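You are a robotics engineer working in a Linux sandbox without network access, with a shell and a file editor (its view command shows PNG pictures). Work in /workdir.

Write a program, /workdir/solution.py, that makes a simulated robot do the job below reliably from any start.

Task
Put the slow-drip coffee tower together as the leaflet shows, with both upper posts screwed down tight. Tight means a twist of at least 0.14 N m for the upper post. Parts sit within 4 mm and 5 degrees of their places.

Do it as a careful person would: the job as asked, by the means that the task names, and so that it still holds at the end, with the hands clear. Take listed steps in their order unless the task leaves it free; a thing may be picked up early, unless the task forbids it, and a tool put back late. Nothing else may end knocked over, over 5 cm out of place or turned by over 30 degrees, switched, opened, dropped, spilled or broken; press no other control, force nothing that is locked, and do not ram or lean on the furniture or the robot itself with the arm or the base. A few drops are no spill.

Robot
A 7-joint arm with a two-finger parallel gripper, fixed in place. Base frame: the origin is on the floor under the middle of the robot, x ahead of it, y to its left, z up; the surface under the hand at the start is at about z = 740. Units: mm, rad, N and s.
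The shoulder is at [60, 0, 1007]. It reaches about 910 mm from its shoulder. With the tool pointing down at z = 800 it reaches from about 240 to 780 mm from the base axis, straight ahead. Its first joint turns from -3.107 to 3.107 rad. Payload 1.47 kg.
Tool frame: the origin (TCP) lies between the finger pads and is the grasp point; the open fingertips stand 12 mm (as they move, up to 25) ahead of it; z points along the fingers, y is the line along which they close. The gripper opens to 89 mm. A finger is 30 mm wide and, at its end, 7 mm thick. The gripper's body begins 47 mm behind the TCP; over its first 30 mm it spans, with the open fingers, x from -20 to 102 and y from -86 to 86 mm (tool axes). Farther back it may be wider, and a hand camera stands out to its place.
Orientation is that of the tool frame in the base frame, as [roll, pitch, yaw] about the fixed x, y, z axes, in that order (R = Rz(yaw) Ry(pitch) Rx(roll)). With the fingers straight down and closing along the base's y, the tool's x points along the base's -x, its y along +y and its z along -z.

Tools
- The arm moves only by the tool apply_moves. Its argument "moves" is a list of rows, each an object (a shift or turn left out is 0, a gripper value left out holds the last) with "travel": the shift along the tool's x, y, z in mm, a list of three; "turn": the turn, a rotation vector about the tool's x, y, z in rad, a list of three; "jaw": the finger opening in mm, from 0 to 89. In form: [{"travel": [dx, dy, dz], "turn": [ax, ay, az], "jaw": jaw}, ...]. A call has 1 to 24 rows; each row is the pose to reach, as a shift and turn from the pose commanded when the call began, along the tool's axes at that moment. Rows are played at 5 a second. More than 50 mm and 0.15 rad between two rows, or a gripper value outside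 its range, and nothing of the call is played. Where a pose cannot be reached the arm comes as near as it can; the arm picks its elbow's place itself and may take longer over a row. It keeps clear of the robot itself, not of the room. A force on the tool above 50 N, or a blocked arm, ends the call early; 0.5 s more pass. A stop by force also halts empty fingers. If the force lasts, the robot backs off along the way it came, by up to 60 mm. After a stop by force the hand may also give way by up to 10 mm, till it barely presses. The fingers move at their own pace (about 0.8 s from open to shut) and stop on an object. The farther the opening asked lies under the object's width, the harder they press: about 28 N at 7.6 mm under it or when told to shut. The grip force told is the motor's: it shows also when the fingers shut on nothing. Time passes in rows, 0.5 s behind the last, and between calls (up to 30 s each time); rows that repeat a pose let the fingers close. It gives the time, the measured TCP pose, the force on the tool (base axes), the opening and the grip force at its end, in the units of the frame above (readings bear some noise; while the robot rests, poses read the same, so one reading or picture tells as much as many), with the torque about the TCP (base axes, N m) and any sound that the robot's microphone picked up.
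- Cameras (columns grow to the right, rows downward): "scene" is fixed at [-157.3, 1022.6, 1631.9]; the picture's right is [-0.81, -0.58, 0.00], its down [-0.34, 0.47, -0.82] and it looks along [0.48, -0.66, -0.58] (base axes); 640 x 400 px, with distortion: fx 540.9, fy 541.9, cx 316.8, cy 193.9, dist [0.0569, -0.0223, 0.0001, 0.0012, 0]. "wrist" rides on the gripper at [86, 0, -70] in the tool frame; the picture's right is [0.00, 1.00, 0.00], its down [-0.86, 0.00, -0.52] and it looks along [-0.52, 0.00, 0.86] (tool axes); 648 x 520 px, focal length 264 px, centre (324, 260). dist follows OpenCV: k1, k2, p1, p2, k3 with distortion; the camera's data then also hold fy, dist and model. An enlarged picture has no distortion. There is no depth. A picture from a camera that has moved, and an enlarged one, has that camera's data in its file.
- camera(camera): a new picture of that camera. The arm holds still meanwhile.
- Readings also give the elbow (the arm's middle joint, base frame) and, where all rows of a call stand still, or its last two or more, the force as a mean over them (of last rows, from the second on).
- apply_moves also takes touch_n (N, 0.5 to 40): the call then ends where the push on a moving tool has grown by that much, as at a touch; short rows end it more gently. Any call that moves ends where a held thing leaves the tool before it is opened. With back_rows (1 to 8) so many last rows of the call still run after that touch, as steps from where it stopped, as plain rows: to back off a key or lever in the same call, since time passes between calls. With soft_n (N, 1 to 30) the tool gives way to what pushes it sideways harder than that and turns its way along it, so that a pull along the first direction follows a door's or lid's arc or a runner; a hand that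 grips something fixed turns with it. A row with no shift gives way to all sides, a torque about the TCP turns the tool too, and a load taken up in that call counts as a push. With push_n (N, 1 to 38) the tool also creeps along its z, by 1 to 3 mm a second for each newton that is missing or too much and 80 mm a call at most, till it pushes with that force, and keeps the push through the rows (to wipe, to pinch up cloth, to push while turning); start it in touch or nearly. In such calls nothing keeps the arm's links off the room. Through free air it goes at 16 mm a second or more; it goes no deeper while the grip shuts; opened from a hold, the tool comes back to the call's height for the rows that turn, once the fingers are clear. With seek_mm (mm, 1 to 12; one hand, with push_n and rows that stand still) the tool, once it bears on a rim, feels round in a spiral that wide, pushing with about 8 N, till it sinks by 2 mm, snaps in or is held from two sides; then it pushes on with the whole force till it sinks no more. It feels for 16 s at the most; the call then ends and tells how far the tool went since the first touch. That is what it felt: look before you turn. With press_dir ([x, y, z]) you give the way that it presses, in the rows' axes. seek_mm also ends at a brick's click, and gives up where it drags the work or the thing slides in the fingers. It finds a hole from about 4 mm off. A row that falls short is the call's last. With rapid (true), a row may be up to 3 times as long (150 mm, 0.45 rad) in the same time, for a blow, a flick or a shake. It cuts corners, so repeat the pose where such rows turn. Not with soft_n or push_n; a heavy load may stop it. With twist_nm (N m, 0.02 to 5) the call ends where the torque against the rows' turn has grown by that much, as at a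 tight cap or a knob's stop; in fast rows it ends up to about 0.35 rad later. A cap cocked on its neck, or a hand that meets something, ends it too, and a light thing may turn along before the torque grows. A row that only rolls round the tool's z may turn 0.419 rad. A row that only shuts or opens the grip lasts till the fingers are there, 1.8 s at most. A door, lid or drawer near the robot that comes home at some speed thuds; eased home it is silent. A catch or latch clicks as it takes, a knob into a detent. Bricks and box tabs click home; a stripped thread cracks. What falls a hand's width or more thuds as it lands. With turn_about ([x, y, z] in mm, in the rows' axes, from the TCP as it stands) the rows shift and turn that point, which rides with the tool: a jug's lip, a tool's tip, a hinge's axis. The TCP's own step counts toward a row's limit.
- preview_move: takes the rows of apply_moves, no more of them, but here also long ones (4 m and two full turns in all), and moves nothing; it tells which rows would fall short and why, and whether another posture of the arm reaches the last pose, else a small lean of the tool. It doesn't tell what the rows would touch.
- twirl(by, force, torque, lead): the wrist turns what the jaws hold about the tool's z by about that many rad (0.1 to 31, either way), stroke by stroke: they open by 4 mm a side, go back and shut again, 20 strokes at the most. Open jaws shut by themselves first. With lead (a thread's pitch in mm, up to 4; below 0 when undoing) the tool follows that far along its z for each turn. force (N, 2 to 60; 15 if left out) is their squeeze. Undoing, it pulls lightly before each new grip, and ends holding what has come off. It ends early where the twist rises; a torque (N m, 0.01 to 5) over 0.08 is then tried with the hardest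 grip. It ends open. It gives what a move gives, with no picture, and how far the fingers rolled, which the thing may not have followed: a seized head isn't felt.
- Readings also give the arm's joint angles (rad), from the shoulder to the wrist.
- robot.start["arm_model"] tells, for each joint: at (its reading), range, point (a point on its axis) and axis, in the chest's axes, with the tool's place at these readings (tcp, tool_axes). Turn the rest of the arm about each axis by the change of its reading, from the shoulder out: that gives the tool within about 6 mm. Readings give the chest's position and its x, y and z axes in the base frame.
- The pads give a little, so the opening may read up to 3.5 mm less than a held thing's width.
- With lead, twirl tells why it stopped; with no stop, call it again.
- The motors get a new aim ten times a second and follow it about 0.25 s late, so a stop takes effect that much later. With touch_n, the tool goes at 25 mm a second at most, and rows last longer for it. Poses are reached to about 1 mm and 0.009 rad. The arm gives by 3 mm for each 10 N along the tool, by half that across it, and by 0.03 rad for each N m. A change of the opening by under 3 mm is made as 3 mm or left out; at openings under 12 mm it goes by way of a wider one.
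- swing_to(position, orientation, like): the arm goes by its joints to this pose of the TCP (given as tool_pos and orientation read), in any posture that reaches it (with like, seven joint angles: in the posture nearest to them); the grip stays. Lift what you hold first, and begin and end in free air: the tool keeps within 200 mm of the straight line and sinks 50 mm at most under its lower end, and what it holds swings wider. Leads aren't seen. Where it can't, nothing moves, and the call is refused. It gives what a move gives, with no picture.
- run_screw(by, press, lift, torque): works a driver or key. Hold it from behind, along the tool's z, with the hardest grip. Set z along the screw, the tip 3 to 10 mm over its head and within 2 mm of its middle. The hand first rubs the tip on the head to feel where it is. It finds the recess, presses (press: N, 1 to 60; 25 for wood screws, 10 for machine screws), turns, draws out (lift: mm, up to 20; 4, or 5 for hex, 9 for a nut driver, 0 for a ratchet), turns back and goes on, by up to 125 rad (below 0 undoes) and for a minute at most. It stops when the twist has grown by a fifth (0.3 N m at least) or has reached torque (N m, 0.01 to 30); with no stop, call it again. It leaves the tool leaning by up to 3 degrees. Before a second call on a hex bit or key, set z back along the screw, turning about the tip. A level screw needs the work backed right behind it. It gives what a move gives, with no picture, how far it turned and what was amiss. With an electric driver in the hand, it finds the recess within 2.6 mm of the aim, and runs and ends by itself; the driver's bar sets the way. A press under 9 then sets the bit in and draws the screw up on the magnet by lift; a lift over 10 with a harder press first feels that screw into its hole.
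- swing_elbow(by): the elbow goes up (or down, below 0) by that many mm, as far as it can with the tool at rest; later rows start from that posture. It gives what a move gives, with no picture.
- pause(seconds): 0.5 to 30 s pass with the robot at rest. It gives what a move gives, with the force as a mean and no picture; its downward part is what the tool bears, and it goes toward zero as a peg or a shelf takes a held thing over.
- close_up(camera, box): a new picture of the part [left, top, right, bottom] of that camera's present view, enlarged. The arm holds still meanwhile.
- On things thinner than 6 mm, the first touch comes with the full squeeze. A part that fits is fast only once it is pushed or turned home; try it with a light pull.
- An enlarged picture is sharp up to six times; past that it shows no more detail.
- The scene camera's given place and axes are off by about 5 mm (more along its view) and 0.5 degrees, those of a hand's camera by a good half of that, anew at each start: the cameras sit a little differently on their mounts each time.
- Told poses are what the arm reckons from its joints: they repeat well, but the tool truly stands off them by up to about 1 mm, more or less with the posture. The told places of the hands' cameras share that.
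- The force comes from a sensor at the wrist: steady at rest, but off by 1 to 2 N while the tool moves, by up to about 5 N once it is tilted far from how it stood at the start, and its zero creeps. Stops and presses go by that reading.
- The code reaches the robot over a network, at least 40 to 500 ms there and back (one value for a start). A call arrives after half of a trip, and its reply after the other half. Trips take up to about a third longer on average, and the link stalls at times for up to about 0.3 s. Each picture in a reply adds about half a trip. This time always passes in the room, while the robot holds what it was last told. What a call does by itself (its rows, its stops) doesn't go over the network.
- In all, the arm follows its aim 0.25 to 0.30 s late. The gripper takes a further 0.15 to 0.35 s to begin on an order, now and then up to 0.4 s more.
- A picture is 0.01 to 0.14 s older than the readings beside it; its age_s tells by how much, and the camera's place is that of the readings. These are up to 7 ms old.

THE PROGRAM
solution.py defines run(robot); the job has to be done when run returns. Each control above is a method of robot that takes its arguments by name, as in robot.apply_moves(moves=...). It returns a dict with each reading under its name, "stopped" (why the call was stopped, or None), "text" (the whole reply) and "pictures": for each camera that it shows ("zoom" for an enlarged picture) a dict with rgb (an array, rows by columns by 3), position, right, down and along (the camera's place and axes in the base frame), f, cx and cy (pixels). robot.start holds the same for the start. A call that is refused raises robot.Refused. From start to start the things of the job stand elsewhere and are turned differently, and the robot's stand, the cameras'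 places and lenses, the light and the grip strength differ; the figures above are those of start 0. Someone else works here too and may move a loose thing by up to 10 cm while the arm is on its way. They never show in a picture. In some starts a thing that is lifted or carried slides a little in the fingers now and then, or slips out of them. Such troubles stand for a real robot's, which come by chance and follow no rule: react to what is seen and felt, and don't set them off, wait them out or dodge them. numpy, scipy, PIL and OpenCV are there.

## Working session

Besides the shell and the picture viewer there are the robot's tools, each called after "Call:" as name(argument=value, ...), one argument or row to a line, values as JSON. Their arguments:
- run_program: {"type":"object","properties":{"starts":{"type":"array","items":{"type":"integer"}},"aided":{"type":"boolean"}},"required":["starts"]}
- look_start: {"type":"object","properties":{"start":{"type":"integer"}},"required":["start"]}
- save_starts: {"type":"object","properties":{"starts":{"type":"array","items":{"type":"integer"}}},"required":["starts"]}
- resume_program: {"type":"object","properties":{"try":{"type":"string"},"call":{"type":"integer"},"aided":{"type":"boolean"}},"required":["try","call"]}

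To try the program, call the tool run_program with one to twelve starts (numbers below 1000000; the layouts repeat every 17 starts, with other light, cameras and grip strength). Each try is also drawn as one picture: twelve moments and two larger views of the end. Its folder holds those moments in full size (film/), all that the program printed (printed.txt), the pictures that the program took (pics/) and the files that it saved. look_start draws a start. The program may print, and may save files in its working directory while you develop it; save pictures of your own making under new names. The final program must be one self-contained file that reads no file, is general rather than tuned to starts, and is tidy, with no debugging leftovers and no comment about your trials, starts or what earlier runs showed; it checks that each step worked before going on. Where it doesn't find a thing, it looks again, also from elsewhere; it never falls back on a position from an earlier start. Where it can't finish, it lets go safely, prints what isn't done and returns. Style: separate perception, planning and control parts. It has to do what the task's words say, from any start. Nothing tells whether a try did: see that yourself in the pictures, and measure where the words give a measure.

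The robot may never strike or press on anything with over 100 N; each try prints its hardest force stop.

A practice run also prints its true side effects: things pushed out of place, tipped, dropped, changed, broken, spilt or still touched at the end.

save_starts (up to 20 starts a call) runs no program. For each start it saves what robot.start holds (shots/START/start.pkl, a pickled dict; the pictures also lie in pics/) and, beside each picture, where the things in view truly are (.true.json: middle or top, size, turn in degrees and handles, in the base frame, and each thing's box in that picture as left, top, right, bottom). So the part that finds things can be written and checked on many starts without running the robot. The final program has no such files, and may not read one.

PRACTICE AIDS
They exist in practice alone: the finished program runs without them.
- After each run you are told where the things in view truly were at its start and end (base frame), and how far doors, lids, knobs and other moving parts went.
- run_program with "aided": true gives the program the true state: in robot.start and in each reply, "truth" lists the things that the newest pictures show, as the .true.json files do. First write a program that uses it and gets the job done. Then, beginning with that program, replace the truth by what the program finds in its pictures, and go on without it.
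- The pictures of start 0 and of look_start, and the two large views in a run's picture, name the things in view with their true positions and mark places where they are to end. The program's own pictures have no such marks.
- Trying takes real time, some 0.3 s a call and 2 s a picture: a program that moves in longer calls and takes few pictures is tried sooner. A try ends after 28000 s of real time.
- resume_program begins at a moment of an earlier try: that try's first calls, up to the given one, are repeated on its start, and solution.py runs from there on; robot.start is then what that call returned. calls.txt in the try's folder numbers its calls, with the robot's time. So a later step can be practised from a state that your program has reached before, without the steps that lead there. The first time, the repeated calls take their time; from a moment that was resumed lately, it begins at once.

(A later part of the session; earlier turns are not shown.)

```bash
cd /workdir && cat show.sh && bash show.sh runs/025_start218 | cut -c1-220 | tail -70
```

```text
grep "INJECT\|TROUBLE\|UNKNOWN\|  new\|gone\|review\|set down\|left True\|^[A-Za-z]*Error\|SLID\|SEEK" $1/log.txt | awk '/review 0/{skip=1;next} /review|INJECT|TROUBLE|SLID|SEEK|set down/{skip=0} !skip' | grep -v "injected slipped" | grep -v "review.*missing \[\]" | sed 's/ base \[.*missing/ missing/; s/ [0-9]* c[0-9]*\]/]/; s/a move fell short (stopped in row [0-9]*: the held thing left the tool[^)]*)/LOST/; s/  */ /g' | cut -c1-110
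[330] INJECT server [452.6, 75.5, 831.9]
[356] new server [460.8 77.6 761.3] tilt 0.1 score 0.53
[454] INJECT funnel [371.3, -235.9, 851.8]
[481] new funnel [ 372.5 -236.8 759.1] tilt 0.0 score 0.70
[629] INJECT shelf [500.6, -46.1, 896.6]
[653] new shelf [540.4 -84.5 784.3] tilt 19.0 score 0.68
[1096] TROUBLE a cylinder is not where it was [ 483. -337.6 860.9] 56.4
[1125] new cylinder [ 560.1 -356.5 772.2] tilt 90.1 score 0.62
[1125] gone cylinder [ 481.9 -337.8 784. ] tilt 0.0 score 0.00
[1320] INJECT spreader [428.6, -260.7, 858.8]
[1345] new spreader [ 419.3 -331.1 760.6] tilt 121.6 score 0.58
[1546] set down [ 389.48 -349.54 763.11] [0.5 0.58 0.64]
[1588] new spreader [ 391.9 -345.9 763.1] tilt 0.0 score 0.64
[1588] gone spreader [ 396.2 -342.1 771.5] tilt 50.2 score 0.00
[1743] INJECT valve [445.2, 9.2, 1005.0]
[1776] review 13 views 168-171 missing ['valve']
[1776] UNKNOWN drip valve [544.0, 158.0, 752.0] -101.0 93
[1868] new valve [544.7 158.3 751.1] tilt 93.7 score 0.50
[2032] set down [ 385.15 -341.58 762.54] [0.64 0.77 0. ]
[2125] INJECT valve [431.2, -246.6, 976.0]
[2155] new valve [ 436.1 -254.9 761.5] tilt 93.7 score 0.60
[2212] SLID 220 d [-2.33 0.44 2.12] [0. 0.6 0. ] score 0.77
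[2238] TROUBLE a valve does not sit right [473.5 39.2 947.3] 37.0
[2272] new valve [521.1 6. 928.3] tilt 0.0 score 0.00
[2272] gone valve [520.4 6. 928.1] tilt 0.0 score 0.00
[2331] set down [ 395.98 -328.48 750.24] [0. 0. 1.]
[2446] set down [ 683.98 -170.99 740.24] [0. 0. 1.]
[2507] set down NUDGE finial [ 396.6 -329.2 762.5] tilt 0.0 score 0.62 [25. 0. 0.] [ 0. -0. -1.]
[2578] new finial [ 415.6 -329.4 761.7] tilt 1.2 score 0.68
[2578] gone finial [ 396.6 -329.2 762.5] tilt 0.0 score 0.62
[2631] set down [ 683.99 -274.5 740.24] [0. 0. 1.]
[2762] set down [ 683.99 -274.5 740.24] [0. 0. 1.]
[2864] set down [ 683.99 -274.5 740.24] [0. 0. 1.]
[2968] set down [ 683.99 -274.5 740.24] [0. 0. 1.]
[3070] set down [ 683.99 -274.5 740.24] [0. 0. 1.]
```

```bash
cd /workdir && wc -l src/*.py && cat src/8_job.py
```

```text
   234 src/1_geometry.py
   159 src/2_kit.py
   273 src/3_vision.py
   330 src/4_scene.py
   165 src/5_workplace.py
   506 src/6_planning.py
   153 src/7_control.py
   455 src/8_job.py
  2275 total


# ======================================================================================
# The job
# ======================================================================================

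TIGHTENING_TORQUE, POST_OPENING = 0.22, 36.0
FELT_WITHIN = 2.0                       # of its place, a part has to be felt to bear
HOVER = 7.0                             # over a seat, before a part goes in
SHUT = 3.0                              # the opening with nothing in the fingers
PADS_GIVE = (-2.0, 4.5)                 # how much less than a held part's width the opening may be
ALL_ROUND = np.array([1.15, 2.45, -2.45, -1.15])    # bearings to look at something from
MOST_TRIES = 7                          # at any one step of the leaflet


class Job:
    def __init__(self, robot):
        self.arm, self.kinematics, self.place = Arm(robot), Kinematics(robot.start), Workplace()
        self.camera, self.planner = Camera(robot, self.arm), Planner(self.kinematics)
        self.hold, self.taken_from, self.focus = None, None, None
        self.has_bearings, self.tight = False, set()

    # ---- getting about

    def body(self):
        """Points on the hand and on what it holds, in the tool frame."""
        hand = hand_points(round(self.arm.opening))
        return np.vstack([hand, self.hold.points]) if self.hold else hand

    def go(self, goal):
        """Takes the hand, with what it holds, over everything in the way to a pose."""
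        route = self.planner.route(self.arm.aim, goal, self.body(), self.place.terrain())
        if route is None:
            raise OutOfReach("there is no clear way for the hand")
        self.arm.follow(route.out)
        for leg in route.legs:
            self.arm.travel(leg)
        if route.down and self.arm.feel(route.down):
            raise Trouble("the hand met something on its way down")

    def carry_toward(self, goal):
        """Carries the held part low over the table for as much of the way as it can, so that it can't fall far."""
        tool = self.planner.low_stop(self.arm.aim, goal, self.body(), self.place.terrain())
        if tool is not None:
            with suppress(OutOfReach):
                self.go(tool)

    def high_above(self, angle):
        """A pose for a wide view in that direction from the robot, and the spot that it looks at."""
        foot = self.kinematics.shoulder * [1, 1, 0] + NOMINAL_TABLE * UP
        target = foot + 540 * level(angle)
        return self.planner.aimed(foot + 440 * level(angle) + 540 * UP, target, self.camera.mount), target

    def swing(self, tool):
        """Takes the hand, which is high up already, to another such pose from whatever posture the arm is in."""
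        if not self.arm.swing(tool, self.kinematics.solve(tool)):
            self.arm.unwind()
            self.arm.follow([tool])

    def withdraw(self):
        """Takes the hand up and away from everything."""
        tool = self.high_above(np.clip(heading(self.arm.tool[:3, 3] - self.kinematics.shoulder), -1.6, 1.6))[0]
        try:
            self.go(tool)
        except Trouble:
            self.arm.feel([shifted(self.arm.aim, max(0, tool[2, 3] - 60 - self.arm.aim[2, 3]) * UP)], touch=10)
            self.swing(tool)

    # ---- looking

    def overview(self, headings):
        """Whole pictures from high above."""
        views = []
        for angle in np.radians(headings):
            tool, target = self.high_above(angle)
            if views:
                self.arm.follow([tool])
            else:
                self.swing(tool)
            views.append(self.camera.whole(target))
        return views

    def look_round(self, points, bearings, distance, border):
        """Pictures of these points from several sides."""
        views, target = [], (points.min(0) + points.max(0)) / 2
        if (self.arm.tool[:3, 3] - target) @ np.cross(UP, target) < 0:
            bearings = bearings[::-1]
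        for bearing in bearings:
            tool = self.planner.vantage(target, bearing, distance, self.camera.mount, self.body(), self.place.terrain())
            if tool is not None:
                with suppress(OutOfReach):
                    self.go(tool)
                    views.append(self.camera.close_up(points, border))
        return views

    def look_at(self, thing, tool, stiffness, last=None):
        """Refits a thing from two close pictures, taken with the hand near this pose and turned like it."""
        views, others = [], self.place.near(thing)
        for lookout in self.planner.lookouts(tool, self.body(), self.hold, thing, self.camera.sight_from,
                                             self.place.terrain(), others, last):
            self.go(lookout)
            views.append(self.camera.close_up(thing.points, 15))
            if self.hold:
                views[-1].mask(Thing(self.hold.kind, self.arm.tool @ self.hold.frame))
        seen = measure(thing, views, others, stiffness)
        if seen is None:
            self.focus, thing.score = thing.middle, 0.0
            raise Trouble(f"a {thing.kind.name} is not where it was")
        return seen

    def get_bearings(self):
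        """Finds the table, the base and the boards, and calibrates the camera on the base."""
        place, wide = self.place, []
        place.loose, place.boards = [], []
        for headings in ((-25, 0, 25, 50, 75), (62, 37, 12, -12, -37, -62)):
            wide += self.overview(headings)
            place.table = Table(wide)
            bases = place.table.find(BASE, 1, wide, [])
            if bases:
                break
        else:
            raise Trouble("the base is nowhere to be seen")
        place.base, views = bases[0], []
        for spin in (-2.2, -0.75, 0.75, 2.2):
            axes = rotation((heading(place.base.middle) + spin) * UP) @ rotation(np.pi * X)
            self.go(pose(place.base.frame[:3, 3] + 235 * UP, axes))
            views.append(self.camera.close_up(place.base.points, 12))
        views += self.look_round(place.base.points, (1.5, np.pi, -1.5), 270, 12) + wide
        place.base = calibrate(place.base, views)[0]
        place.base, self.camera.correction = calibrate(place.base, views, self.feel_plate() - PLATE)
        place.table.height = place.base.frame[2, 3]
        place.table.trace(wide)
        place.loose = place.table.find(SHELF, 2, wide, [place.base])
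        boards = [place.table.board_under(shelf, wide) for shelf in place.loose]
        place.boards = [board for board in boards if board.score > 0.6 * FOUND]
        self.has_bearings = True

    def feel_plate(self):
        """The height of the base's plate, from a light touch with the shut fingers."""
        base = self.place.base.frame
        across = base[:3, 1] * np.sign(base[:3, 1] @ base[:3, 3])
        tool = pose(base[:3, 3] + (PLATE + fingertip(0)) * UP, rotation(heading(across) * UP) @ rotation(np.pi * X))
        self.arm.jaw(0)
        self.go(shifted(tool, 8 * UP))
        touched = self.arm.feel([shifted(tool, -8 * UP)], 1.0, 4)
        height = self.arm.tool[2, 3] - fingertip(0)
        self.arm.feel([shifted(self.arm.aim, 20 * UP)])
        if not touched:
            raise Trouble("the base's plate is not where it was seen")
        return height

    def look_over(self, zones, turn=0.0):
        """Pictures of these circles on the table from all round."""
        views = []
        for middle, radius in sorted(zones, key=lambda zone: heading(zone[0])):
            area = circle(radius, self.place.table.height + 15, 50)[0] + middle * [1, 1, 0]
            views += self.look_round(area, ALL_ROUND + turn, 140 + 1.3 * radius, 0)
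        return views

    def look_at_tower(self):
        points = np.vstack([thing.points[::20] for thing in (self.place.base, *self.place.placed.values())])
        return self.look_round(points, (1.0, 2.0, np.pi, -2.0, -1.0), 330, 20)

    def rounds(self):
        """Ever wider sets of views, each with the spots to search first in it and the least score for a find."""
        place = self.place
        usual = [(zone.middle - 15 * place.table.back, 230) for zone in (place.base, *place.boards)]
        if self.focus is not None:
            yield self.look_over([(self.focus, 160)]), (), FOUND
        yield self.look_over(usual), (), FOUND
        if place.placed:
            yield self.look_at_tower(), place.perches(), FOUND
        yield self.look_over(place.table.zones(), 0.4), (), GLIMPSED
        yield self.look_over(usual, -0.5), (), GLIMPSED

    def survey(self):
        """Looks over the work area till every part has been found."""
        self.place.table.refuted.clear()
        for views, hints, least in self.rounds():
            self.place.review(views, hints, least)
            self.look_closer(views)
            if not any(map(self.place.missing, PARTS)):
                break
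        self.focus = None

    def look_closer(self, views):
        """Has a close look at each part that these views have shown only faintly."""
        visited = []
        for _ in range(10):
            for part in [part for part in self.place.loose if part.is_faint and part not in visited][:1]:
                visited.append(part)
                close_views = self.look_round(part.points, ALL_ROUND, 200 + part.kind.shape.radius, 35)
                self.place.verify(part, close_views, views)

    # ---- handling parts

    def take(self, part, transfer):
        hold, tool, opening, tuck = transfer.hold, transfer.pick.tool, transfer.pick.opening, transfer.pick.tuck
        depth = max(hold.depth, tuck)
        self.arm.jaw(opening)
        seen = self.look_at(part, shifted(backed_off(tool, tuck), hold.depth * UP), FREE, backed_off(tool, depth + 12))
        motion, part.frame = seen.frame @ inverse(part.frame), seen.frame
        tool, self.focus = motion @ tool, part.middle
        if np.linalg.norm(turn_of(motion)) > 0.4:
            raise Trouble(f"a {part.kind.name} lies otherwise than it seemed to")
        try:
            self.grip(part, hold, Stance(tool, opening, tuck=tuck))
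        except Trouble:
            self.planner.failed.append(tool)
            self.let_go(opening, depth)
            raise
        self.place.loose.remove(part)
        self.taken_from = part.frame

    def grip(self, part, hold, stance):
        """Slides the open fingers onto a part, shuts them and lifts it."""
        arm, tool, tuck = self.arm, stance.tool, stance.tuck
        if arm.feel([backed_off(tool, max(hold.depth, tuck)), tool]):
            if arm.off_by(tool) > 4:
                raise Trouble(f"the fingers met something beside a {part.kind.name}")
            arm.play([backed_off(arm.aim, 1.5)])
        grasped = inverse(arm.tool) @ part.frame
        arm.jaw(0)
        if not PADS_GIVE[0] < hold.width - arm.opening < PADS_GIVE[1]:
            raise Trouble(f"the fingers have not closed on a {part.kind.name} as they should")
        self.hold = Hold(part.kind, shifted(grasped, -apply(grasped, part.kind.shape.middle)[1] * Y), hold.width)
        way_out = [shifted(backed_off(arm.aim, back), rise * UP) for back, rise in ((0, 4), (tuck, 4), (tuck, LIFT))]
        if arm.feel(way_out if tuck else way_out[2:], touch=15):
            raise Trouble(f"a {part.kind.name} could not be lifted")

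    def holding(self):
        return self.hold is not None and self.arm.opening > SHUT

    def let_go(self, opening, depth):
        self.hold = None
        self.arm.jaw(opening)
        self.arm.feel([backed_off(self.arm.aim, depth + 12)])

    def check_hold(self):
        """Sees how the part sits in the fingers now; tells whether it has slid."""
        if not self.holding():
            raise Trouble(f"a {self.hold.kind.name} has slipped out of the fingers")
        held = Thing(self.hold.kind, self.arm.tool @ self.hold.frame)
        seen = refit_in_hand(held, self.camera.close_up(held.points, 22))
        self.hold = Hold(seen.kind, inverse(self.arm.tool) @ seen.frame, self.hold.width)
        return np.linalg.norm(seen.points - held.points, axis=1).max() > 2.5

    def line_up(self, step, stance):
        """Brings the held part over its seat, as both are now seen; gives the stance with the part at home."""
        place, above = self.place, (step.kind.entry + HOVER) * UP
        seen = self.look_at(place.landmark(step), shifted(stance.tool, above), LEVEL)
        place.go_by(step, seen)
        for look in range(5):
            if self.check_hold():
                stance = self.planner.stance(place.seat(step), self.hold, place.terrain(), above[2])
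                if stance is None:
                    raise Trouble(f"a {step.kind.name} has slid too far in the fingers")
            elif look:
                break
            self.go(shifted(self.hold.tool_for(place.seat(step), stance.tool), above))
        stance = Stance(self.hold.tool_for(place.seat(step), stance.tool), stance.opening)
        self.arm.feel([shifted(stance.tool, above)])
        return stance

    def put(self, step, stance):
        """Seats the held part, and sees that it sits right."""
        place, allowance = self.place, FELT_WITHIN + THREAD_LENGTH * (step.kind is POST)
        for push in (10.0, 16.0, 25.0):
            stance = self.line_up(step, stance)
            short = self.arm.lower(stance.tool)
            if allowance < short < step.kind.entry - FELT_WITHIN and self.holding():
                short = self.arm.lower(stance.tool, push)
            if short > allowance and self.holding():
                short = self.arm.seek(stance.tool, push)
            if short < allowance and self.holding():
                break
            self.arm.feel([shifted(self.arm.aim, (step.kind.entry + HOVER) * UP)], touch=15)
        else:
            raise Trouble(f"a {step.kind.name} does not go into its place")
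        part = Thing(step.kind, place.seat(step))
        place.loose.append(part)
        self.focus = part.middle
        self.let_go(stance.opening, self.hold.depth)
        seen = refine(part, [self.camera.close_up(part.points, 12)], RESTING, place.near(part), CLOSE_REACHES)
        if seen.score < FOUND or not place.is_seated(step, seen):
            raise Trouble(f"a {step.kind.name} does not sit right")
        place.loose.remove(part)
        place.placed[step] = part

    def set_down(self, frame, stance):
        """Sets the held part down off the tower, and finds out how it has come to rest."""
        self.go(shifted(self.hold.tool_for(frame, stance.tool), LIFT * UP))
        self.check_hold()
        home = self.hold.tool_for(frame, stance.tool)
        self.arm.feel([shifted(home, LIFT * UP)])
        if self.arm.lower(home) > 8 and self.hold.kind.spout and frame[2, 2] > 0.99:
            self.arm.seek(home, 10.0)
        part = Thing(self.hold.kind, self.arm.tool @ self.hold.frame)
        self.place.loose.append(part)
        self.focus = part.middle
        self.let_go(stance.opening, self.hold.depth)

    def clearing(self, parts, seat):
        """The part to set aside, with the way to do it: one of these, to lie more handily, or one that hems them in."""
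        place, planner = self.place, self.planner
        for part in parts:
            if not place.burdens(part):
                yield part, planner.removal(part, place.berths(part), place.terrain(part), seat)
        for part in parts:
            gaps = {other: other.distance(part.probes).min() for other in place.loose if other is not part}
            neighbours = sorted((other for other in gaps if gaps[other] < 90), key=gaps.get)
            if neighbours and planner.can_grasp(part, place.terrain(part, *neighbours)):
                neighbours.sort(key=lambda other: not planner.can_grasp(part, place.terrain(part, other)))
            else:
                neighbours = []
            for other in place.burdens(part) + neighbours:
                if not place.burdens(other):
                    berths = [berth for berth in place.berths(other) if part.distance(berth[:3, 3]) > 70]
                    yield other, planner.removal(other, berths, place.terrain(other))

    def nudge(self, part, path):
        """Pushes a part lightly with the shut fingers, and comes back the same way."""
        entry, start, end = path
        self.arm.jaw(0)
        self.go(entry)
        self.focus = part.middle + (end - start)[:3, 3]
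        if not self.arm.feel([start], touch=4):
            self.arm.feel([end], 3.0, 4)
            self.arm.feel([start])
        self.arm.feel([entry])

    def make_room(self, parts, seat=None):
        """Does one thing to free these parts: sets something aside or, failing that, pushes one into the open."""
        for mover, transfer in self.clearing(parts, seat):
            if transfer:
                self.take(mover, transfer)
                self.set_down(transfer.seat, transfer.place)
                return self.survey()
        for part in parts:
            path = self.planner.dislodging(part, self.place.terrain(part))
            if path:
                self.nudge(part, path)
                return self.survey()
        raise Trouble(f"no {parts[0].kind.name} can be reached")

    def fit(self, step):
        """Takes a part of the step's kind to its seat, or makes room for that."""
        place, seat = self.place, self.place.seat(step)
        blockers, parts = place.blockers(step), [part for part in place.loose if part.kind is step.kind]
        if not parts:
            raise Trouble(f"no {step.kind.name} is to be found")
        for part in sorted(parts, key=lambda part: np.linalg.norm(part.middle - seat[:3, 3])):
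            place.table.yield_to(part)
            if not place.burdens(part) and blockers in ([], [part]):
                transfer = self.planner.transfer(part, seat, place.terrain(part))
                if transfer:
                    self.take(part, transfer)
                    self.carry_toward(transfer.place.tool)
                    return self.put(step, transfer.place)
        return self.make_room(blockers) if blockers else self.make_room(parts, seat)

    def tighten(self, step):
        """Screws an upper post down till it takes the torque, and sees that it has come down on the shelf."""
        place, post = self.place, self.place.placed[step]
        tool = self.planner.over_post(place.seat(step))
        if tool is None:
            raise Trouble("a post is too far off to be turned")
        self.focus = post.middle
        self.arm.jaw(POST_OPENING)
        self.go(tool)
        resists = any("twist" in (self.arm.twirl(
            by=31.0, force=15.0, torque=TIGHTENING_TORQUE, lead=THREAD_PITCH)["stopped"] or "") for _ in range(8))
        self.arm.jaw(POST_OPENING)
        self.arm.unwind()
        seen = self.look_at(post, self.arm.aim, STANDING)
        if not resists or (seen.frame - place.seat(step))[2, 3] > SEATED_WITHIN:
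            raise Trouble("a post is not screwed down")
        post.frame = seen.frame
        self.tight.add(step)

    # ---- the whole

    def pending(self):
        self.tight &= set(self.place.placed)
        return [step for step in self.place.steps
                if step not in (self.tight if step.kind is POST else self.place.placed)]

    def empty_hand(self):
        """Sets down whatever is held: where it came from, in the open or, failing that, on what is under it."""
        if self.hold:
            self.arm.jaw(0)
        try:
            if self.holding():
                terrain, held = self.place.terrain(), Thing(self.hold.kind, self.arm.tool @ self.hold.frame)
                for frame in [self.taken_from] + self.place.berths(held):
                    stance = self.planner.stance(frame, self.hold, terrain, LIFT)
                    if stance:
                        return self.set_down(frame, stance)
        except Trouble as trouble:
            self.report(trouble)
        if self.holding():
            self.arm.feel([shifted(self.arm.aim, -400 * UP)], touch=4)
            self.let_go(self.hold.width + 12, self.hold.depth)
        if self.hold:
            self.hold, self.focus = None, self.arm.tool[:3, 3]
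        return None

    def take_stock(self):
        """Empties the hand and finds out how things lie now."""
        self.empty_hand()
        if self.place.base:
            self.withdraw()
        if not self.has_bearings:
            self.get_bearings()
        self.survey()

    def assemble(self):
        """Works through the leaflet, taking stock anew after each trouble."""
        tries, informed = Counter(), False
        while self.pending() and tries[self.pending()[0]] < MOST_TRIES:
            tries[self.pending()[0]] += 1
            try:
                if not informed:
                    self.take_stock()
                informed = True
                for step in self.pending()[:1]:
                    if step in self.place.placed:
                        self.tighten(step)
                    else:
                        self.fit(step)
                if not self.pending():
                    self.place.review(self.look_at_tower())
            except (Trouble, self.arm.robot.Refused) as trouble:
                self.report(trouble)
                informed = False

    def finish(self):
        """Leaves the hand empty and clear of everything."""
        try:
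            self.empty_hand()
            if self.place.base:
                self.withdraw()
        except (Trouble, self.arm.robot.Refused) as trouble:
            self.report(trouble)

    def report(self, trouble):
        print(f"Trouble: {trouble}.")


def run(robot):
    job = Job(robot)
    job.assemble()
    job.finish()
    pending = job.pending()
    print("Not done: " + ", ".join(step.kind.name for step in pending) if pending else "The tower is complete.")
```

```bash
cd /workdir && cat src/6_planning.py
```

```text
# ======================================================================================
# Planning: reach, room, grasps and routes
# ======================================================================================

STEP_SHIFT, STEP_TURN = 36.0, 0.125     # between two poses of a path
TIGHT, ROOMY = 1.5, 20.0                # the least clearance at a grasp or a seat, and on the way between them
SPARE = 0.12                            # between a joint and the end of its range
LIFT = 22.0                             # takes a part out of its holder
CRUISING_HEIGHT = 80.0                  # above the table on long ways, in case a thing has been moved there
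HEADROOM = 76.0                         # above the table, under the tower's lower shelf and what hangs from it
POST_GRIP = 71.0                        # the TCP's height above the shelf as the turning of a post begins


def line(start, end, shift=STEP_SHIFT, turn=STEP_TURN):
    """Poses along the straight way from start to end, the start left out."""
    length = max(np.linalg.norm((end - start)[:3, 3]) / shift, np.linalg.norm(turn_of(end @ inverse(start))) / turn)
    return [between(start, end, share) for share in np.linspace(0, 1, max(1, int(np.ceil(length))) + 1)[1:]]


def backed_off(tool, distance):
    return shifted(tool, -distance * tool[:3, 2])


def cruising(tool, body, table):
    """The pose above or under the tool's at which the hand, with what it holds, is at its cruising height."""
    return shifted(tool, (table.height + CRUISING_HEIGHT - apply(tool, body)[:, 2].min()) * UP)


def at_rest(thing):
    """A thing as it will lie once it is let go: upright, if it is tipped little enough to right itself."""
    rights_itself = angle_between(thing.axis, UP) < np.radians(thing.kind.rights_from + 1)
    return stood_up(thing, thing.points[:, 2].min()) if rights_itself else thing


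class Kinematics:
    """The arm's joints, with the elbow kept in the upright plane through the shoulder."""

    FREE_JOINTS = [0, 1, 3, 4, 5, 6]

    def __init__(self, start):
        model, chest = start["arm_model"], pose(start["chest position"], np.array(start["chest axes"]).T)
        self.zero, self.home = np.array(model["at"]), tool_pose(start)
        self.pivots, self.axes = apply(chest, np.array(model["point"])), unit(model["axis"] @ chest[:3, :3].T)
        self.low, self.high = (np.array(model["range"]) + [0.1, -0.1]).T
        self.low[[1, 3]], self.high[[0, 3]] = (-1.4, 0.5), (2.0, 2.95)    # clear of the mast and of a straight arm
        self.shoulder = self.pivots[1]

    def forward(self, joints):
        """The tool's pose, and a point on each joint's axis with the direction of that axis."""
        frame, pivots, axes = np.eye(4), [], []
        for pivot, axis, angle in zip(self.pivots, self.axes, joints - self.zero):
            pivots.append(apply(frame, pivot))
            axes.append(frame[:3, :3] @ axis)
            turn = rotation(axis * angle)
            frame = frame @ pose(pivot - turn @ pivot, turn)
        return frame @ self.home, np.array(pivots), np.array(axes)

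    def solve(self, tool, near=None):
        """Joint angles for a pose of the tool, or None if it is out of reach."""
        if near is None:
            near = np.array([heading(backed_off(tool, 200)[:3, 3] - self.shoulder), 0.1, 0, 1.6, 0, 1.3, 0])
            offset = inverse(self.forward(near)[0]) @ tool
            near[6] = np.arctan2(offset[1, 0] - offset[0, 1], offset[0, 0] + offset[1, 1])
        joints = np.clip(near, self.low, self.high)
        for _ in range(25):
            reached, pivots, axes = self.forward(joints)
            error = np.r_[(tool - reached)[:3, 3] / 300, cv2.Rodrigues(tool[:3, :3] @ reached[:3, :3].T)[0][:, 0]]
            if np.abs(error).max() < 1e-3:
                return joints
            slopes = np.c_[np.cross(axes, reached[:3, 3] - pivots) / 300, axes][self.FREE_JOINTS]
            change = slopes @ np.linalg.solve(slopes.T @ slopes + 1e-3 * np.eye(6), error)
            joints[self.FREE_JOINTS] += change / max(1.0, 2 * np.abs(change).max())
            joints = np.clip(joints, self.low, self.high)
        return None

    def at_ease(self, tool, spare=SPARE):
        """Joint angles for a pose that the arm reaches with so much to spare at each joint, or None."""
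        joints = self.solve(tool)
        if joints is None or np.minimum(joints - self.low, self.high - joints).min() <= spare:
            return None
        return joints

    def underside(self, joints):
        """Points under the forearm and the wrist."""
        elbow, _, wrist, flange = self.forward(joints)[1][3:]
        spine = np.vstack([np.linspace(elbow, wrist, 12), np.linspace(wrist, flange, 5)])
        return (spine[:, None] + np.vstack([circle(55, -30, 25)[0], circle(25, -62, 25)[0]])).reshape(-1, 3)


class Terrain:
    """The height of whatever is on and round the table, as seen from above or from a lower ceiling."""

    CELL, MARGINS = PLAN_CELL / 3, (TIGHT, 3.0, 5.0, 8.0, 13.0, ROOMY)

    def __init__(self, table, things, ceiling=np.inf):
        self.table, self.things, self.ceiling = table, things, table.height + HEADROOM
        self.roofs = [thing for thing in things if thing.kind is SHELF and thing.frame[2, 3] > self.ceiling]
        self.heights = np.kron(table.height + table.surroundings, np.ones((3, 3))).astype(np.float32)
        for points in (thing.points for thing in things):
            points = points[points[:, 2] < ceiling]
            np.maximum.at(self.heights, self.cells(points), points[:, 2])
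        self.heights = cv2.morphologyEx(self.heights, cv2.MORPH_CLOSE, np.ones((3, 3), np.uint8))
        self.grown, heights, done = {}, self.heights, 0
        for margin in self.MARGINS:
            heights = cv2.dilate(heights, disc(round(margin / self.CELL) - done))
            self.grown[margin], done = heights + margin, round(margin / self.CELL)

    @cached_property
    def beneath(self):
        return Terrain(self.table, self.things, self.ceiling)

    def cells(self, points):
        return plan_cells(points, 3)

    def open_spot(self):
        """The middle of a wide, flat and handy patch of the table or of a board, away from tall things."""
        def width(area, enough):
            return np.minimum(PLAN_CELL * cv2.distanceTransform(np.uint8(area), cv2.DIST_L2, 3), enough)

        heights, spots = self.heights[1::3, 1::3] - self.table.height, []
        handy = width(heights < 100, 280) / 4 - np.abs(np.linalg.norm(FLOOR_PLAN, axis=2) - 520) / 8
        for floor in (0, BOARD_TOP):
            flat = width(self.table.top & (np.abs(heights - floor) < 2), 90)
            merit = flat + 2 * np.minimum(flat, 50) + handy
            spots.append((merit.max(), FLOOR_PLAN.reshape(-1, 3)[merit.argmax()] + (self.table.height + floor) * UP))
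        return max(spots, key=lambda spot: spot[0])[1]

    def room(self, points):
        """The widest of the margins that all these points keep, or 0."""
        cells, kept = self.cells(points), 0.0
        for margin in self.MARGINS:
            if (points[:, 2] < self.grown[margin][cells]).any():
                break
            kept = margin
        return kept

    def room_beneath(self, points):
        """The same for points that may be under the tower's shelves."""
        low = points[:, 2] < self.ceiling - 4
        return min(self.room(points[~low]), self.beneath.room(points[low])) if self.roofs else self.room(points)

    def lanes(self, part):
        """The ways along which a part can slide without meeting anything or nearing the table's edge."""
        for far, direction in product((25, 50, 80), map(level, np.arange(24) * np.pi / 12)):
            if self.table.top[plan_cells(part.middle + (far + 60) * direction)] and all(
                    self.room_beneath(part.points + gone * direction + 4 * UP) for gone in spread(8, far, 6)):
                yield far * direction

    def dropped(self, part):
        """The part let down on what is under it."""
        floor = (self.beneath if self.roofs else self).heights[self.cells(part.points)]
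        return Thing(part.kind, shifted(part.frame, (floor - part.points[:, 2]).max() * UP))

    def covers(self, points):
        """Whether any of these points is under a shelf of the tower."""
        low = points[points[:, 2] < self.ceiling] * [1, 1, 0]
        return any((roof.distance(low + roof.middle[2] * UP) < 6).any() for roof in self.roofs)


@dataclass(eq=False)
class Hold:
    """A way to have a part in the fingers."""

    kind: Kind
    frame: np.ndarray       # the part's pose in the tool frame
    width: float
    cost: float = 0.0

    @property
    def points(self):
        return apply(self.frame, self.kind.shape.points)

    @cached_property
    def depth(self):
        """How far the hand has to back off for the fingers to be clear of the part."""
        return fingertip(self.width) - self.points[np.abs(self.points[:, 0]) < 30, 2].min() + 8

    def tool_for(self, frame, like):
        """The tool's pose that puts the part in this frame, spun about its axis to stay nearest to another pose."""
        held = like @ self.frame
        if self.kind.round:
            frame = pose(frame[:3, 3], held[:3, :3] @ axes_along(frame[:3, 2] @ held[:3, :3]))
        elif frame[:3, 0] @ held[:3, 0] < 0:
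            frame = frame @ turned(np.pi * UP)
        return frame @ inverse(self.frame)

    def can_lift(self, frame):
        """Whether a part in this frame can be held so without the fingers pointing upward."""
        return abs(angle_between(self.frame[:3, 2], -UP) - angle_between(frame[:3, 2], UP)) < np.pi / 2 + 0.05

    @cached_property
    def fits(self):
        """Whether the hand can slide onto the part, and touches it with the pads alone even if a little off."""
        def gap(opening, shift):
            return self.kind.shape.distance(apply(inverse(self.frame), hand_points(opening) + shift)).min()

        return (all(gap(self.width + 1.6, off * self.frame[:3, 2] * [1, 0, 1]) > 0.3 for off in (-2.2, 2.2))
                and all(gap(self.width + 6, -back * UP) > 1.7 for back in (0, 6, 12, 20)))


def side_holds(kind, offsets):
    """Holds across a part's axis; the cheapest are square, deep and in the middle of the pads."""
    found, pitches = {}, range(-165, 181, 15) if kind.round else range(-45, 46, 15)
    for (width, low, high), degrees, offset in product(kind.grips, pitches, offsets):
        pitch, tip = np.radians(degrees), fingertip(width)
        axes = rotation(pitch * Y) @ rotation(np.pi * Y)
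        lowest = max(low, high - 30) if abs(degrees) < 50 else low
        border = min(3, (high - low) / 2)
        for height, inset in product(spread(lowest + border, high - border, 12), (2, 3.5, 5.5, 7.5, 11, 17)):
            aside = offset * X if kind.round else axes @ (offset * X)
            hold = Hold(kind, pose(aside + (tip - inset) * UP - height * axes[:, 2], axes), width)
            strip = lattice([0] if kind.round else np.arange(-124, 125, 4), [0], np.arange(low + 0.25, high, 0.5))
            x, _, z = apply(hold.frame, strip).T
            on_pad = (np.abs(x) < 13.5) & (z < tip - 1.2) & (z > tip - 38)
            contact = 0.5 * on_pad.sum() * (1 if kind.round else 0.3)
            if contact >= min(6.5, high - low):
                hold.cost = (1.2 * abs(pitch) + 14 / min(contact, 24) + abs(x[on_pad].mean()) / 15
                             + abs(offset) / 40 * (not kind.round) + 0.3 * (width != kind.grips[0][0]))
                found.setdefault((width, degrees, *np.round(hold.frame[:3, 3] / 1.5)), hold)
    return list(found.values())


def face_holds(offsets):
    """Holds on both faces of a shelf that stands on its edge."""
    for side, pitch, offset, inset in product((-1, 1), np.radians(range(-30, 31, 15)), offsets, (24, 14)):
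        axes = rotation(pitch * Y) @ rotation(side * np.pi / 2 * X)
        edge = axes @ [offset, -side * SHELF_WIDTH / 2, SHELF_THICKNESS / 2]
        yield Hold(SHELF, pose((fingertip(SHELF_THICKNESS) - inset) * UP - edge, axes), SHELF_THICKNESS,
                   1.2 * abs(pitch) + 48 / inset + abs(offset) / 40)


@cache
def holds(kind):
    """The ways to hold a kind of part, the best first."""
    offsets = [0] + [side * far for far in ((6, 9, 11.5) if kind.round else (25, 50, 75, 100, 110)) for side in (-1, 1)]
    return sorted([*side_holds(kind, offsets), *face_holds(offsets * (kind is SHELF))], key=lambda hold: hold.cost)


def poses_behind(part, way):
    """Poses of the tool with its shut fingers just behind a part, as seen along a level way; the squarest first."""
    hand, heights = hand_points(0), part.points[:, 2]
    tips = hand[hand[:, 2] > fingertip(0) - 40][::4]
    backs = -np.arange(0, part.kind.shape.radius + 40, 2)[:, None] * way
    for skew, pitch, quarter in product((0, -0.5, 0.5), (0, 0.3, -0.3, 0.6, 0.9), range(4)):
        axes = rotation((heading(way) + skew + quarter * np.pi / 2) * UP) @ rotation(-pitch * Y) @ rotation(np.pi * X)
        for aside, share in product((0, -8, 8, -16, 16), (0.3, 0.6)):
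            spot = part.middle + aside * np.cross(UP, way) - fingertip(0) * axes[:, 2]
            tool = pose([*spot[:2], heights.min() + share * min(np.ptp(heights), 30) - (hand @ axes[2]).min()], axes)
            gaps = part.distance(apply(tool, tips) + backs[:, None]).min(1)
            if gaps.min() < -1 and gaps[-1] > 3:
                yield shifted(tool, backs[np.flatnonzero(gaps <= 3)[-1] + 1])


@dataclass
class Stance:
    """A pose of the tool at a grasp or a seat, and how wide the fingers open there."""

    tool: np.ndarray
    opening: float
    cost: float = 0.0
    tuck: float = 0.0       # how far the hand has to back off before there is nothing above it


@dataclass
class Transfer:
    hold: Hold
    pick: Stance
    seat: np.ndarray
    place: Stance

    @property
    def cost(self):
        return self.hold.cost + self.pick.cost + self.place.cost


@dataclass
class Route:
    """Poses of the tool: up out of a cramped place, legs through open air (with joint angles), down into another."""

    out: list
    legs: list
    down: list


class Planner:
    def __init__(self, kinematics):
        self.kinematics = kinematics
        self.failed = []    # poses of the tool at which a grasp has gone wrong

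    def reaches(self, tool, terrain, spare=SPARE):
        joints = self.kinematics.at_ease(tool, spare)
        return joints is not None and terrain.room(self.kinematics.underside(joints)) >= 8

    def access(self, tool, hold, opening, terrain, tucks):
        """The room for the hand at a grasp and on its way out, with the first of these tucks that frees it."""
        hand, room = hand_points(hold.width, opening), ROOMY
        for tuck in tucks:
            frame = backed_off(tool, tuck)
            room = terrain.room_beneath(apply(frame, hand[::9])) and min(room, terrain.room_beneath(apply(frame, hand)))
            if not room or (tuck and not terrain.room_beneath(apply(frame, hold.points) + 4 * UP)):
                break
            if not terrain.covers(apply(frame, np.vstack([hand, hold.points]))):
                return min(room, terrain.room(apply(backed_off(tool, max(tuck, hold.depth)), hand))), tuck
        return 0.0, 0.0

    def stance(self, frame, hold, terrain, rise, limit=np.inf, tucks=(0,)):
        """The best stance for a part with this pose and hold, from which the hand can also rise so far."""
        if hold.kind.round:
            frame = pose(frame[:3, 3], axes_along(frame[:3, 2]))
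            spins = heading(frame[:3, 2]) + np.arange(24) * np.pi / 12
            attitudes = [turned(spin * UP) for spin in spins]
        else:
            attitudes = [np.eye(4), turned(np.pi * UP)]
        options, failed = [], [tool for tool in self.failed if np.linalg.norm((tool - frame)[:3, 3]) < 130]
        for attitude in attitudes:
            tool = frame @ attitude @ inverse(hold.frame)
            outward = unit((tool[:3, 3] - self.kinematics.shoulder) * [1, 1, 0])
            cost = 0.5 * (1 - tool[:3, 0] @ unit(outward + UP)) + (1 + tool[2, 2]) * (1.5 - outward @ tool[:3, 2])
            cost += abs(tool[2, 1]) + 3 * sum(apart(tool, other) < 20 for other in failed)
            if tool[2, 2] < 0.05 and abs(tool[2, 1]) < 0.8 and cost < limit:
                for gap, dearer in ((6, 0), (3.5, 0.6)):
                    room, tuck = self.access(tool, hold, hold.width + 2 * gap, terrain, tucks)
                    if room:
                        options.append(Stance(tool, hold.width + 2 * gap, cost + dearer + 5 / room + tuck / 40, tuck))
                    if room >= 8:
                        break
        for option in sorted(options, key=lambda option: option.cost):
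            if option.cost < limit and all(self.reaches(tool, terrain) for tool in (
                    shifted(backed_off(option.tool, option.tuck), rise * UP), option.tool,
                    backed_off(option.tool, max(option.tuck, hold.depth)))):
                return option
        return None

    def grasp(self, part, hold, terrain, limit=np.inf):
        """The best stance for taking a part with this hold, or None."""
        if hold.can_lift(part.frame) and hold.fits:
            return self.stance(part.frame, hold, terrain, LIFT, limit, range(0, 101, 10))
        return None

    def transfer(self, part, seat, terrain, choice=None):
        """The best way to take a part to a seat, by any hold or by one of a choice; None if there is none."""
        best, least = None, np.inf
        for hold in holds(part.kind) if choice is None else choice:
            if hold.cost + 0.8 < least and hold.can_lift(seat):
                pick = self.grasp(part, hold, terrain, least - hold.cost - 0.4)
                place = pick and self.stance(seat, hold, terrain, part.kind.entry + 12, least - hold.cost - pick.cost)
                if place:
                    best = Transfer(hold, pick, seat, place)
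                    least = best.cost
        return best

    def can_grasp(self, part, terrain):
        return any(self.grasp(part, hold, terrain) for hold in holds(part.kind))

    def choice(self, part, terrain):
        """The holds by which a part can be taken as it lies."""
        return [hold for hold in holds(part.kind) if self.grasp(part, hold, terrain)]

    def leads_on(self, part, goals, terrain):
        """Whether a part that lies so can be taken to one of these poses."""
        choice = self.choice(part, terrain)
        return any(self.transfer(part, goal, terrain, choice) for goal in goals)

    def removal(self, part, berths, terrain, seat=None):
        """The way to the first of these berths that a part can be taken to.

        With a seat, berths come first from which the part can go on to that seat or at least be set upright.
        """
        choice, first = self.choice(part, terrain), None
        righting = [berth for berth in berths if at_rest(Thing(part.kind, berth)).axis[2] > 0.99]
        for berth in berths:
            transfer, resting = self.transfer(part, berth, terrain, choice), at_rest(Thing(part.kind, berth))
            goals = [seat] if resting.axis[2] > 0.99 else [seat] + righting
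            if transfer and (seat is None or self.leads_on(resting, goals, terrain)):
                return transfer
            if np.linalg.norm(resting.middle - part.middle) > 40 or angle_between(resting.axis, part.axis) > 0.3:
                first = first or transfer
        return first

    def push(self, part, way, terrain):
        """A path on which the shut fingers come in behind a part and push it that way, or None."""
        hand = hand_points(0)
        for tool in poses_behind(part, unit(way)):
            entry, end = backed_off(tool, 80), shifted(tool, way)
            if (terrain.room_beneath(apply(tool, hand[::9])) and not terrain.covers(apply(entry, hand))
                    and all(terrain.room_beneath(apply(at, hand)) for at in line(entry, tool, 8) + line(tool, end, 8))
                    and all(part.distance(apply(at, hand)).min() > TIGHT for at in line(entry, tool, 8))
                    and all(self.reaches(at, terrain) for at in (entry, tool, end))):
                return [entry, tool, end]
        return None

    def dislodging(self, part, terrain):
        """The path of a push that brings a part to where it can be grasped, or None."""
        for way in terrain.lanes(part):
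            path = self.push(part, way, terrain)
            if path and self.can_grasp(terrain.dropped(Thing(part.kind, shifted(part.frame, way))), terrain):
                return path
        return None

    def over_post(self, seat):
        """The pose for turning a post: along its axis, or leaning as little as the arm's reach demands; or None."""
        outward = level(heading(seat[:3, 3] - self.kinematics.shoulder))
        upright = rotation(heading(outward) * UP) @ rotation(np.pi * X)
        tools = (pose(apply(seat, POST_GRIP * UP), rotation(lean * np.cross(outward, UP)) @ upright)
                 for lean in np.radians(np.arange(7)))
        return next((tool for tool in tools if self.kinematics.at_ease(tool) is not None), None)

    def climb(self, tool, body, terrain):
        """Poses straight above the tool, drawn in or out where the arm's reach demands it, with their joint angles."""
        inward = unit((self.kinematics.shoulder - tool[:3, 3]) * [1, 1, 0])
        ladder, joints = [], None
        for _ in range(14):
            for draw in (0, 10, -10, 22, -22, 35):
                rung = shifted(tool, 25 * UP * bool(ladder) + draw * inward)
                joints = self.kinematics.solve(rung, ladder[-1][1] if ladder else None)
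                if joints is not None and (not draw or not ladder or terrain.room(apply(rung, body)) >= 3):
                    break
            else:
                return ladder
            tool = rung
            ladder.append((tool, joints))
        return ladder

    def route(self, start, goal, body, terrain):
        """The way up from the start, over all that is in the way and down to the goal, or None."""
        up, down = self.climb(start, body, terrain), self.climb(goal, body, terrain)
        clear = [next((k for k, (tool, _) in enumerate(ladder) if terrain.room(apply(tool, body)) >= ROOMY), None)
                 for ladder in (up, down)]
        if None in clear:
            return None
        lowest = min(up[clear[0]][0][2, 3], down[clear[1]][0][2, 3])
        if np.linalg.norm((goal - start)[:2, 3]) > 220:
            lowest = max(lowest, cruising(start, body, terrain.table)[2, 3])
        for height in np.arange(0, 400, 25) + lowest:
            top = [max(first, sum(tool[2, 3] < height for tool, _ in ladder[:-1]))
                   for first, ladder in zip(clear, (up, down))]
            crossing = self.arc(up[top[0]][1], down[top[1]][1], body, terrain)
            if crossing:
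                return Route([tool for tool, _ in up[1:clear[0] + 1]],
                             [up[clear[0] + 1:top[0] + 1], crossing, down[clear[1]:top[1]][::-1]],
                             [tool for tool, _ in down[:clear[1]][::-1]])
        return None

    def arc(self, start, end, body, terrain):
        """The tool's poses, with the joint angles, as these turn evenly from start to end; None if that isn't clear."""
        poses = []
        for joints in np.linspace(start, end, 2 + int(np.abs(end - start) @ [40, 40, 0, 30, 12, 14, 9])):
            tool = self.kinematics.forward(joints)[0]
            if terrain.room(apply(tool, body)) < ROOMY or terrain.room(self.kinematics.underside(joints)) < 8:
                return None
            poses.append((tool, joints))
        return poses

    def low_stop(self, start, goal, body, terrain):
        """The last pose on the way to a goal at which the hand can stay low over the table, or None."""
        tools = (cruising(tool, body, terrain.table) for tool in line(goal, start, 25, np.inf)[3:-3])
        return next((tool for tool in tools if terrain.room(apply(tool, body)) >= ROOMY
                     and self.reaches(tool, terrain)), None)

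    def aimed(self, eye, target, mount):
        """The tool's pose that puts the camera at the eye, with the target in view ahead of the fingers."""
        outward = level(heading(eye - self.kinematics.shoulder))
        side, ray = np.cross(UP, outward), unit(target - eye)
        ray = unit(ray - 0.7 * (ray @ side) * side)
        across = unit(np.cross(ray, outward))
        axes = np.c_[np.cross(across, ray), across, ray] @ rotation(0.24 * Y)
        return pose(eye - axes @ mount[:3, 3], axes)

    def vantage(self, target, bearing, distance, mount, body, terrain):
        """A pose for a slanting look at the target from about that bearing (0 is from beyond it), or None."""
        options = product(np.arange(-4, 5) * 0.35, (0.62, 0.4, 0.2), (0, 60, 130, 220))
        for turn, slant, farther in sorted(options, key=lambda option: np.abs(option) @ [1, -3, 1 / 150]):
            away = level(heading(target - self.kinematics.shoulder) + bearing + turn)
            eye = target + (distance + farther) * (np.sin(slant) * away + np.cos(slant) * UP)
            tool = self.aimed(eye, target, mount)
            if terrain.room(apply(tool, body)) >= ROOMY and self.reaches(tool, terrain, 2 * SPARE):
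                return tool
        return None

    def lookouts(self, tool, body, held, target, sight_from, terrain, others, last=None):
        """Two poses near the tool's, turned like it or more steeply, that give different views of the target."""
        options, probes, lean = [], target.probes, angle_between(tool[:3, 2], -UP)
        steeper = [rotation(unit(np.cross(tool[:3, 2], -UP)) * (lean - 0.35))] if lean > 0.6 else []
        asides = [far * level(heading(tool[:3, 1]) + k * np.pi / 4) for far in (50, 100) for k in range(8)]
        for turn, aside, rise in product([np.eye(3)] + steeper, [np.zeros(3)] + asides, (20, 60, 110, 170)):
            candidate = pose(tool[:3, 3] + aside + rise * UP, turn @ tool[:3, :3])
            if terrain.room(apply(candidate, body[::5])) >= ROOMY:
                sight = sight_from(candidate)
                if held:
                    sight.mask(Thing(held.kind, candidate @ held.frame))
                shown = probes[sight.shows(probes, others)]
                if len(shown) > 3:
                    options.append((len(shown) / np.linalg.norm(sight.eye - target.middle) ** 0.5, candidate))
        chosen = [] if last is None else [last]
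        while len(chosen) < 2:
            rays = [sight_from(candidate).eye - target.middle for candidate in chosen]
            options.sort(key=lambda option: -option[0] * np.prod(
                [min(angle_between(ray, sight_from(option[1]).eye - target.middle), 0.55) for ray in rays]))
            best = next((candidate for _, candidate in options if self.reaches(candidate, terrain)
                         and terrain.room(apply(candidate, body)) >= ROOMY), None)
            if best is None:
                break
            chosen.insert(0, best)
        return chosen
```

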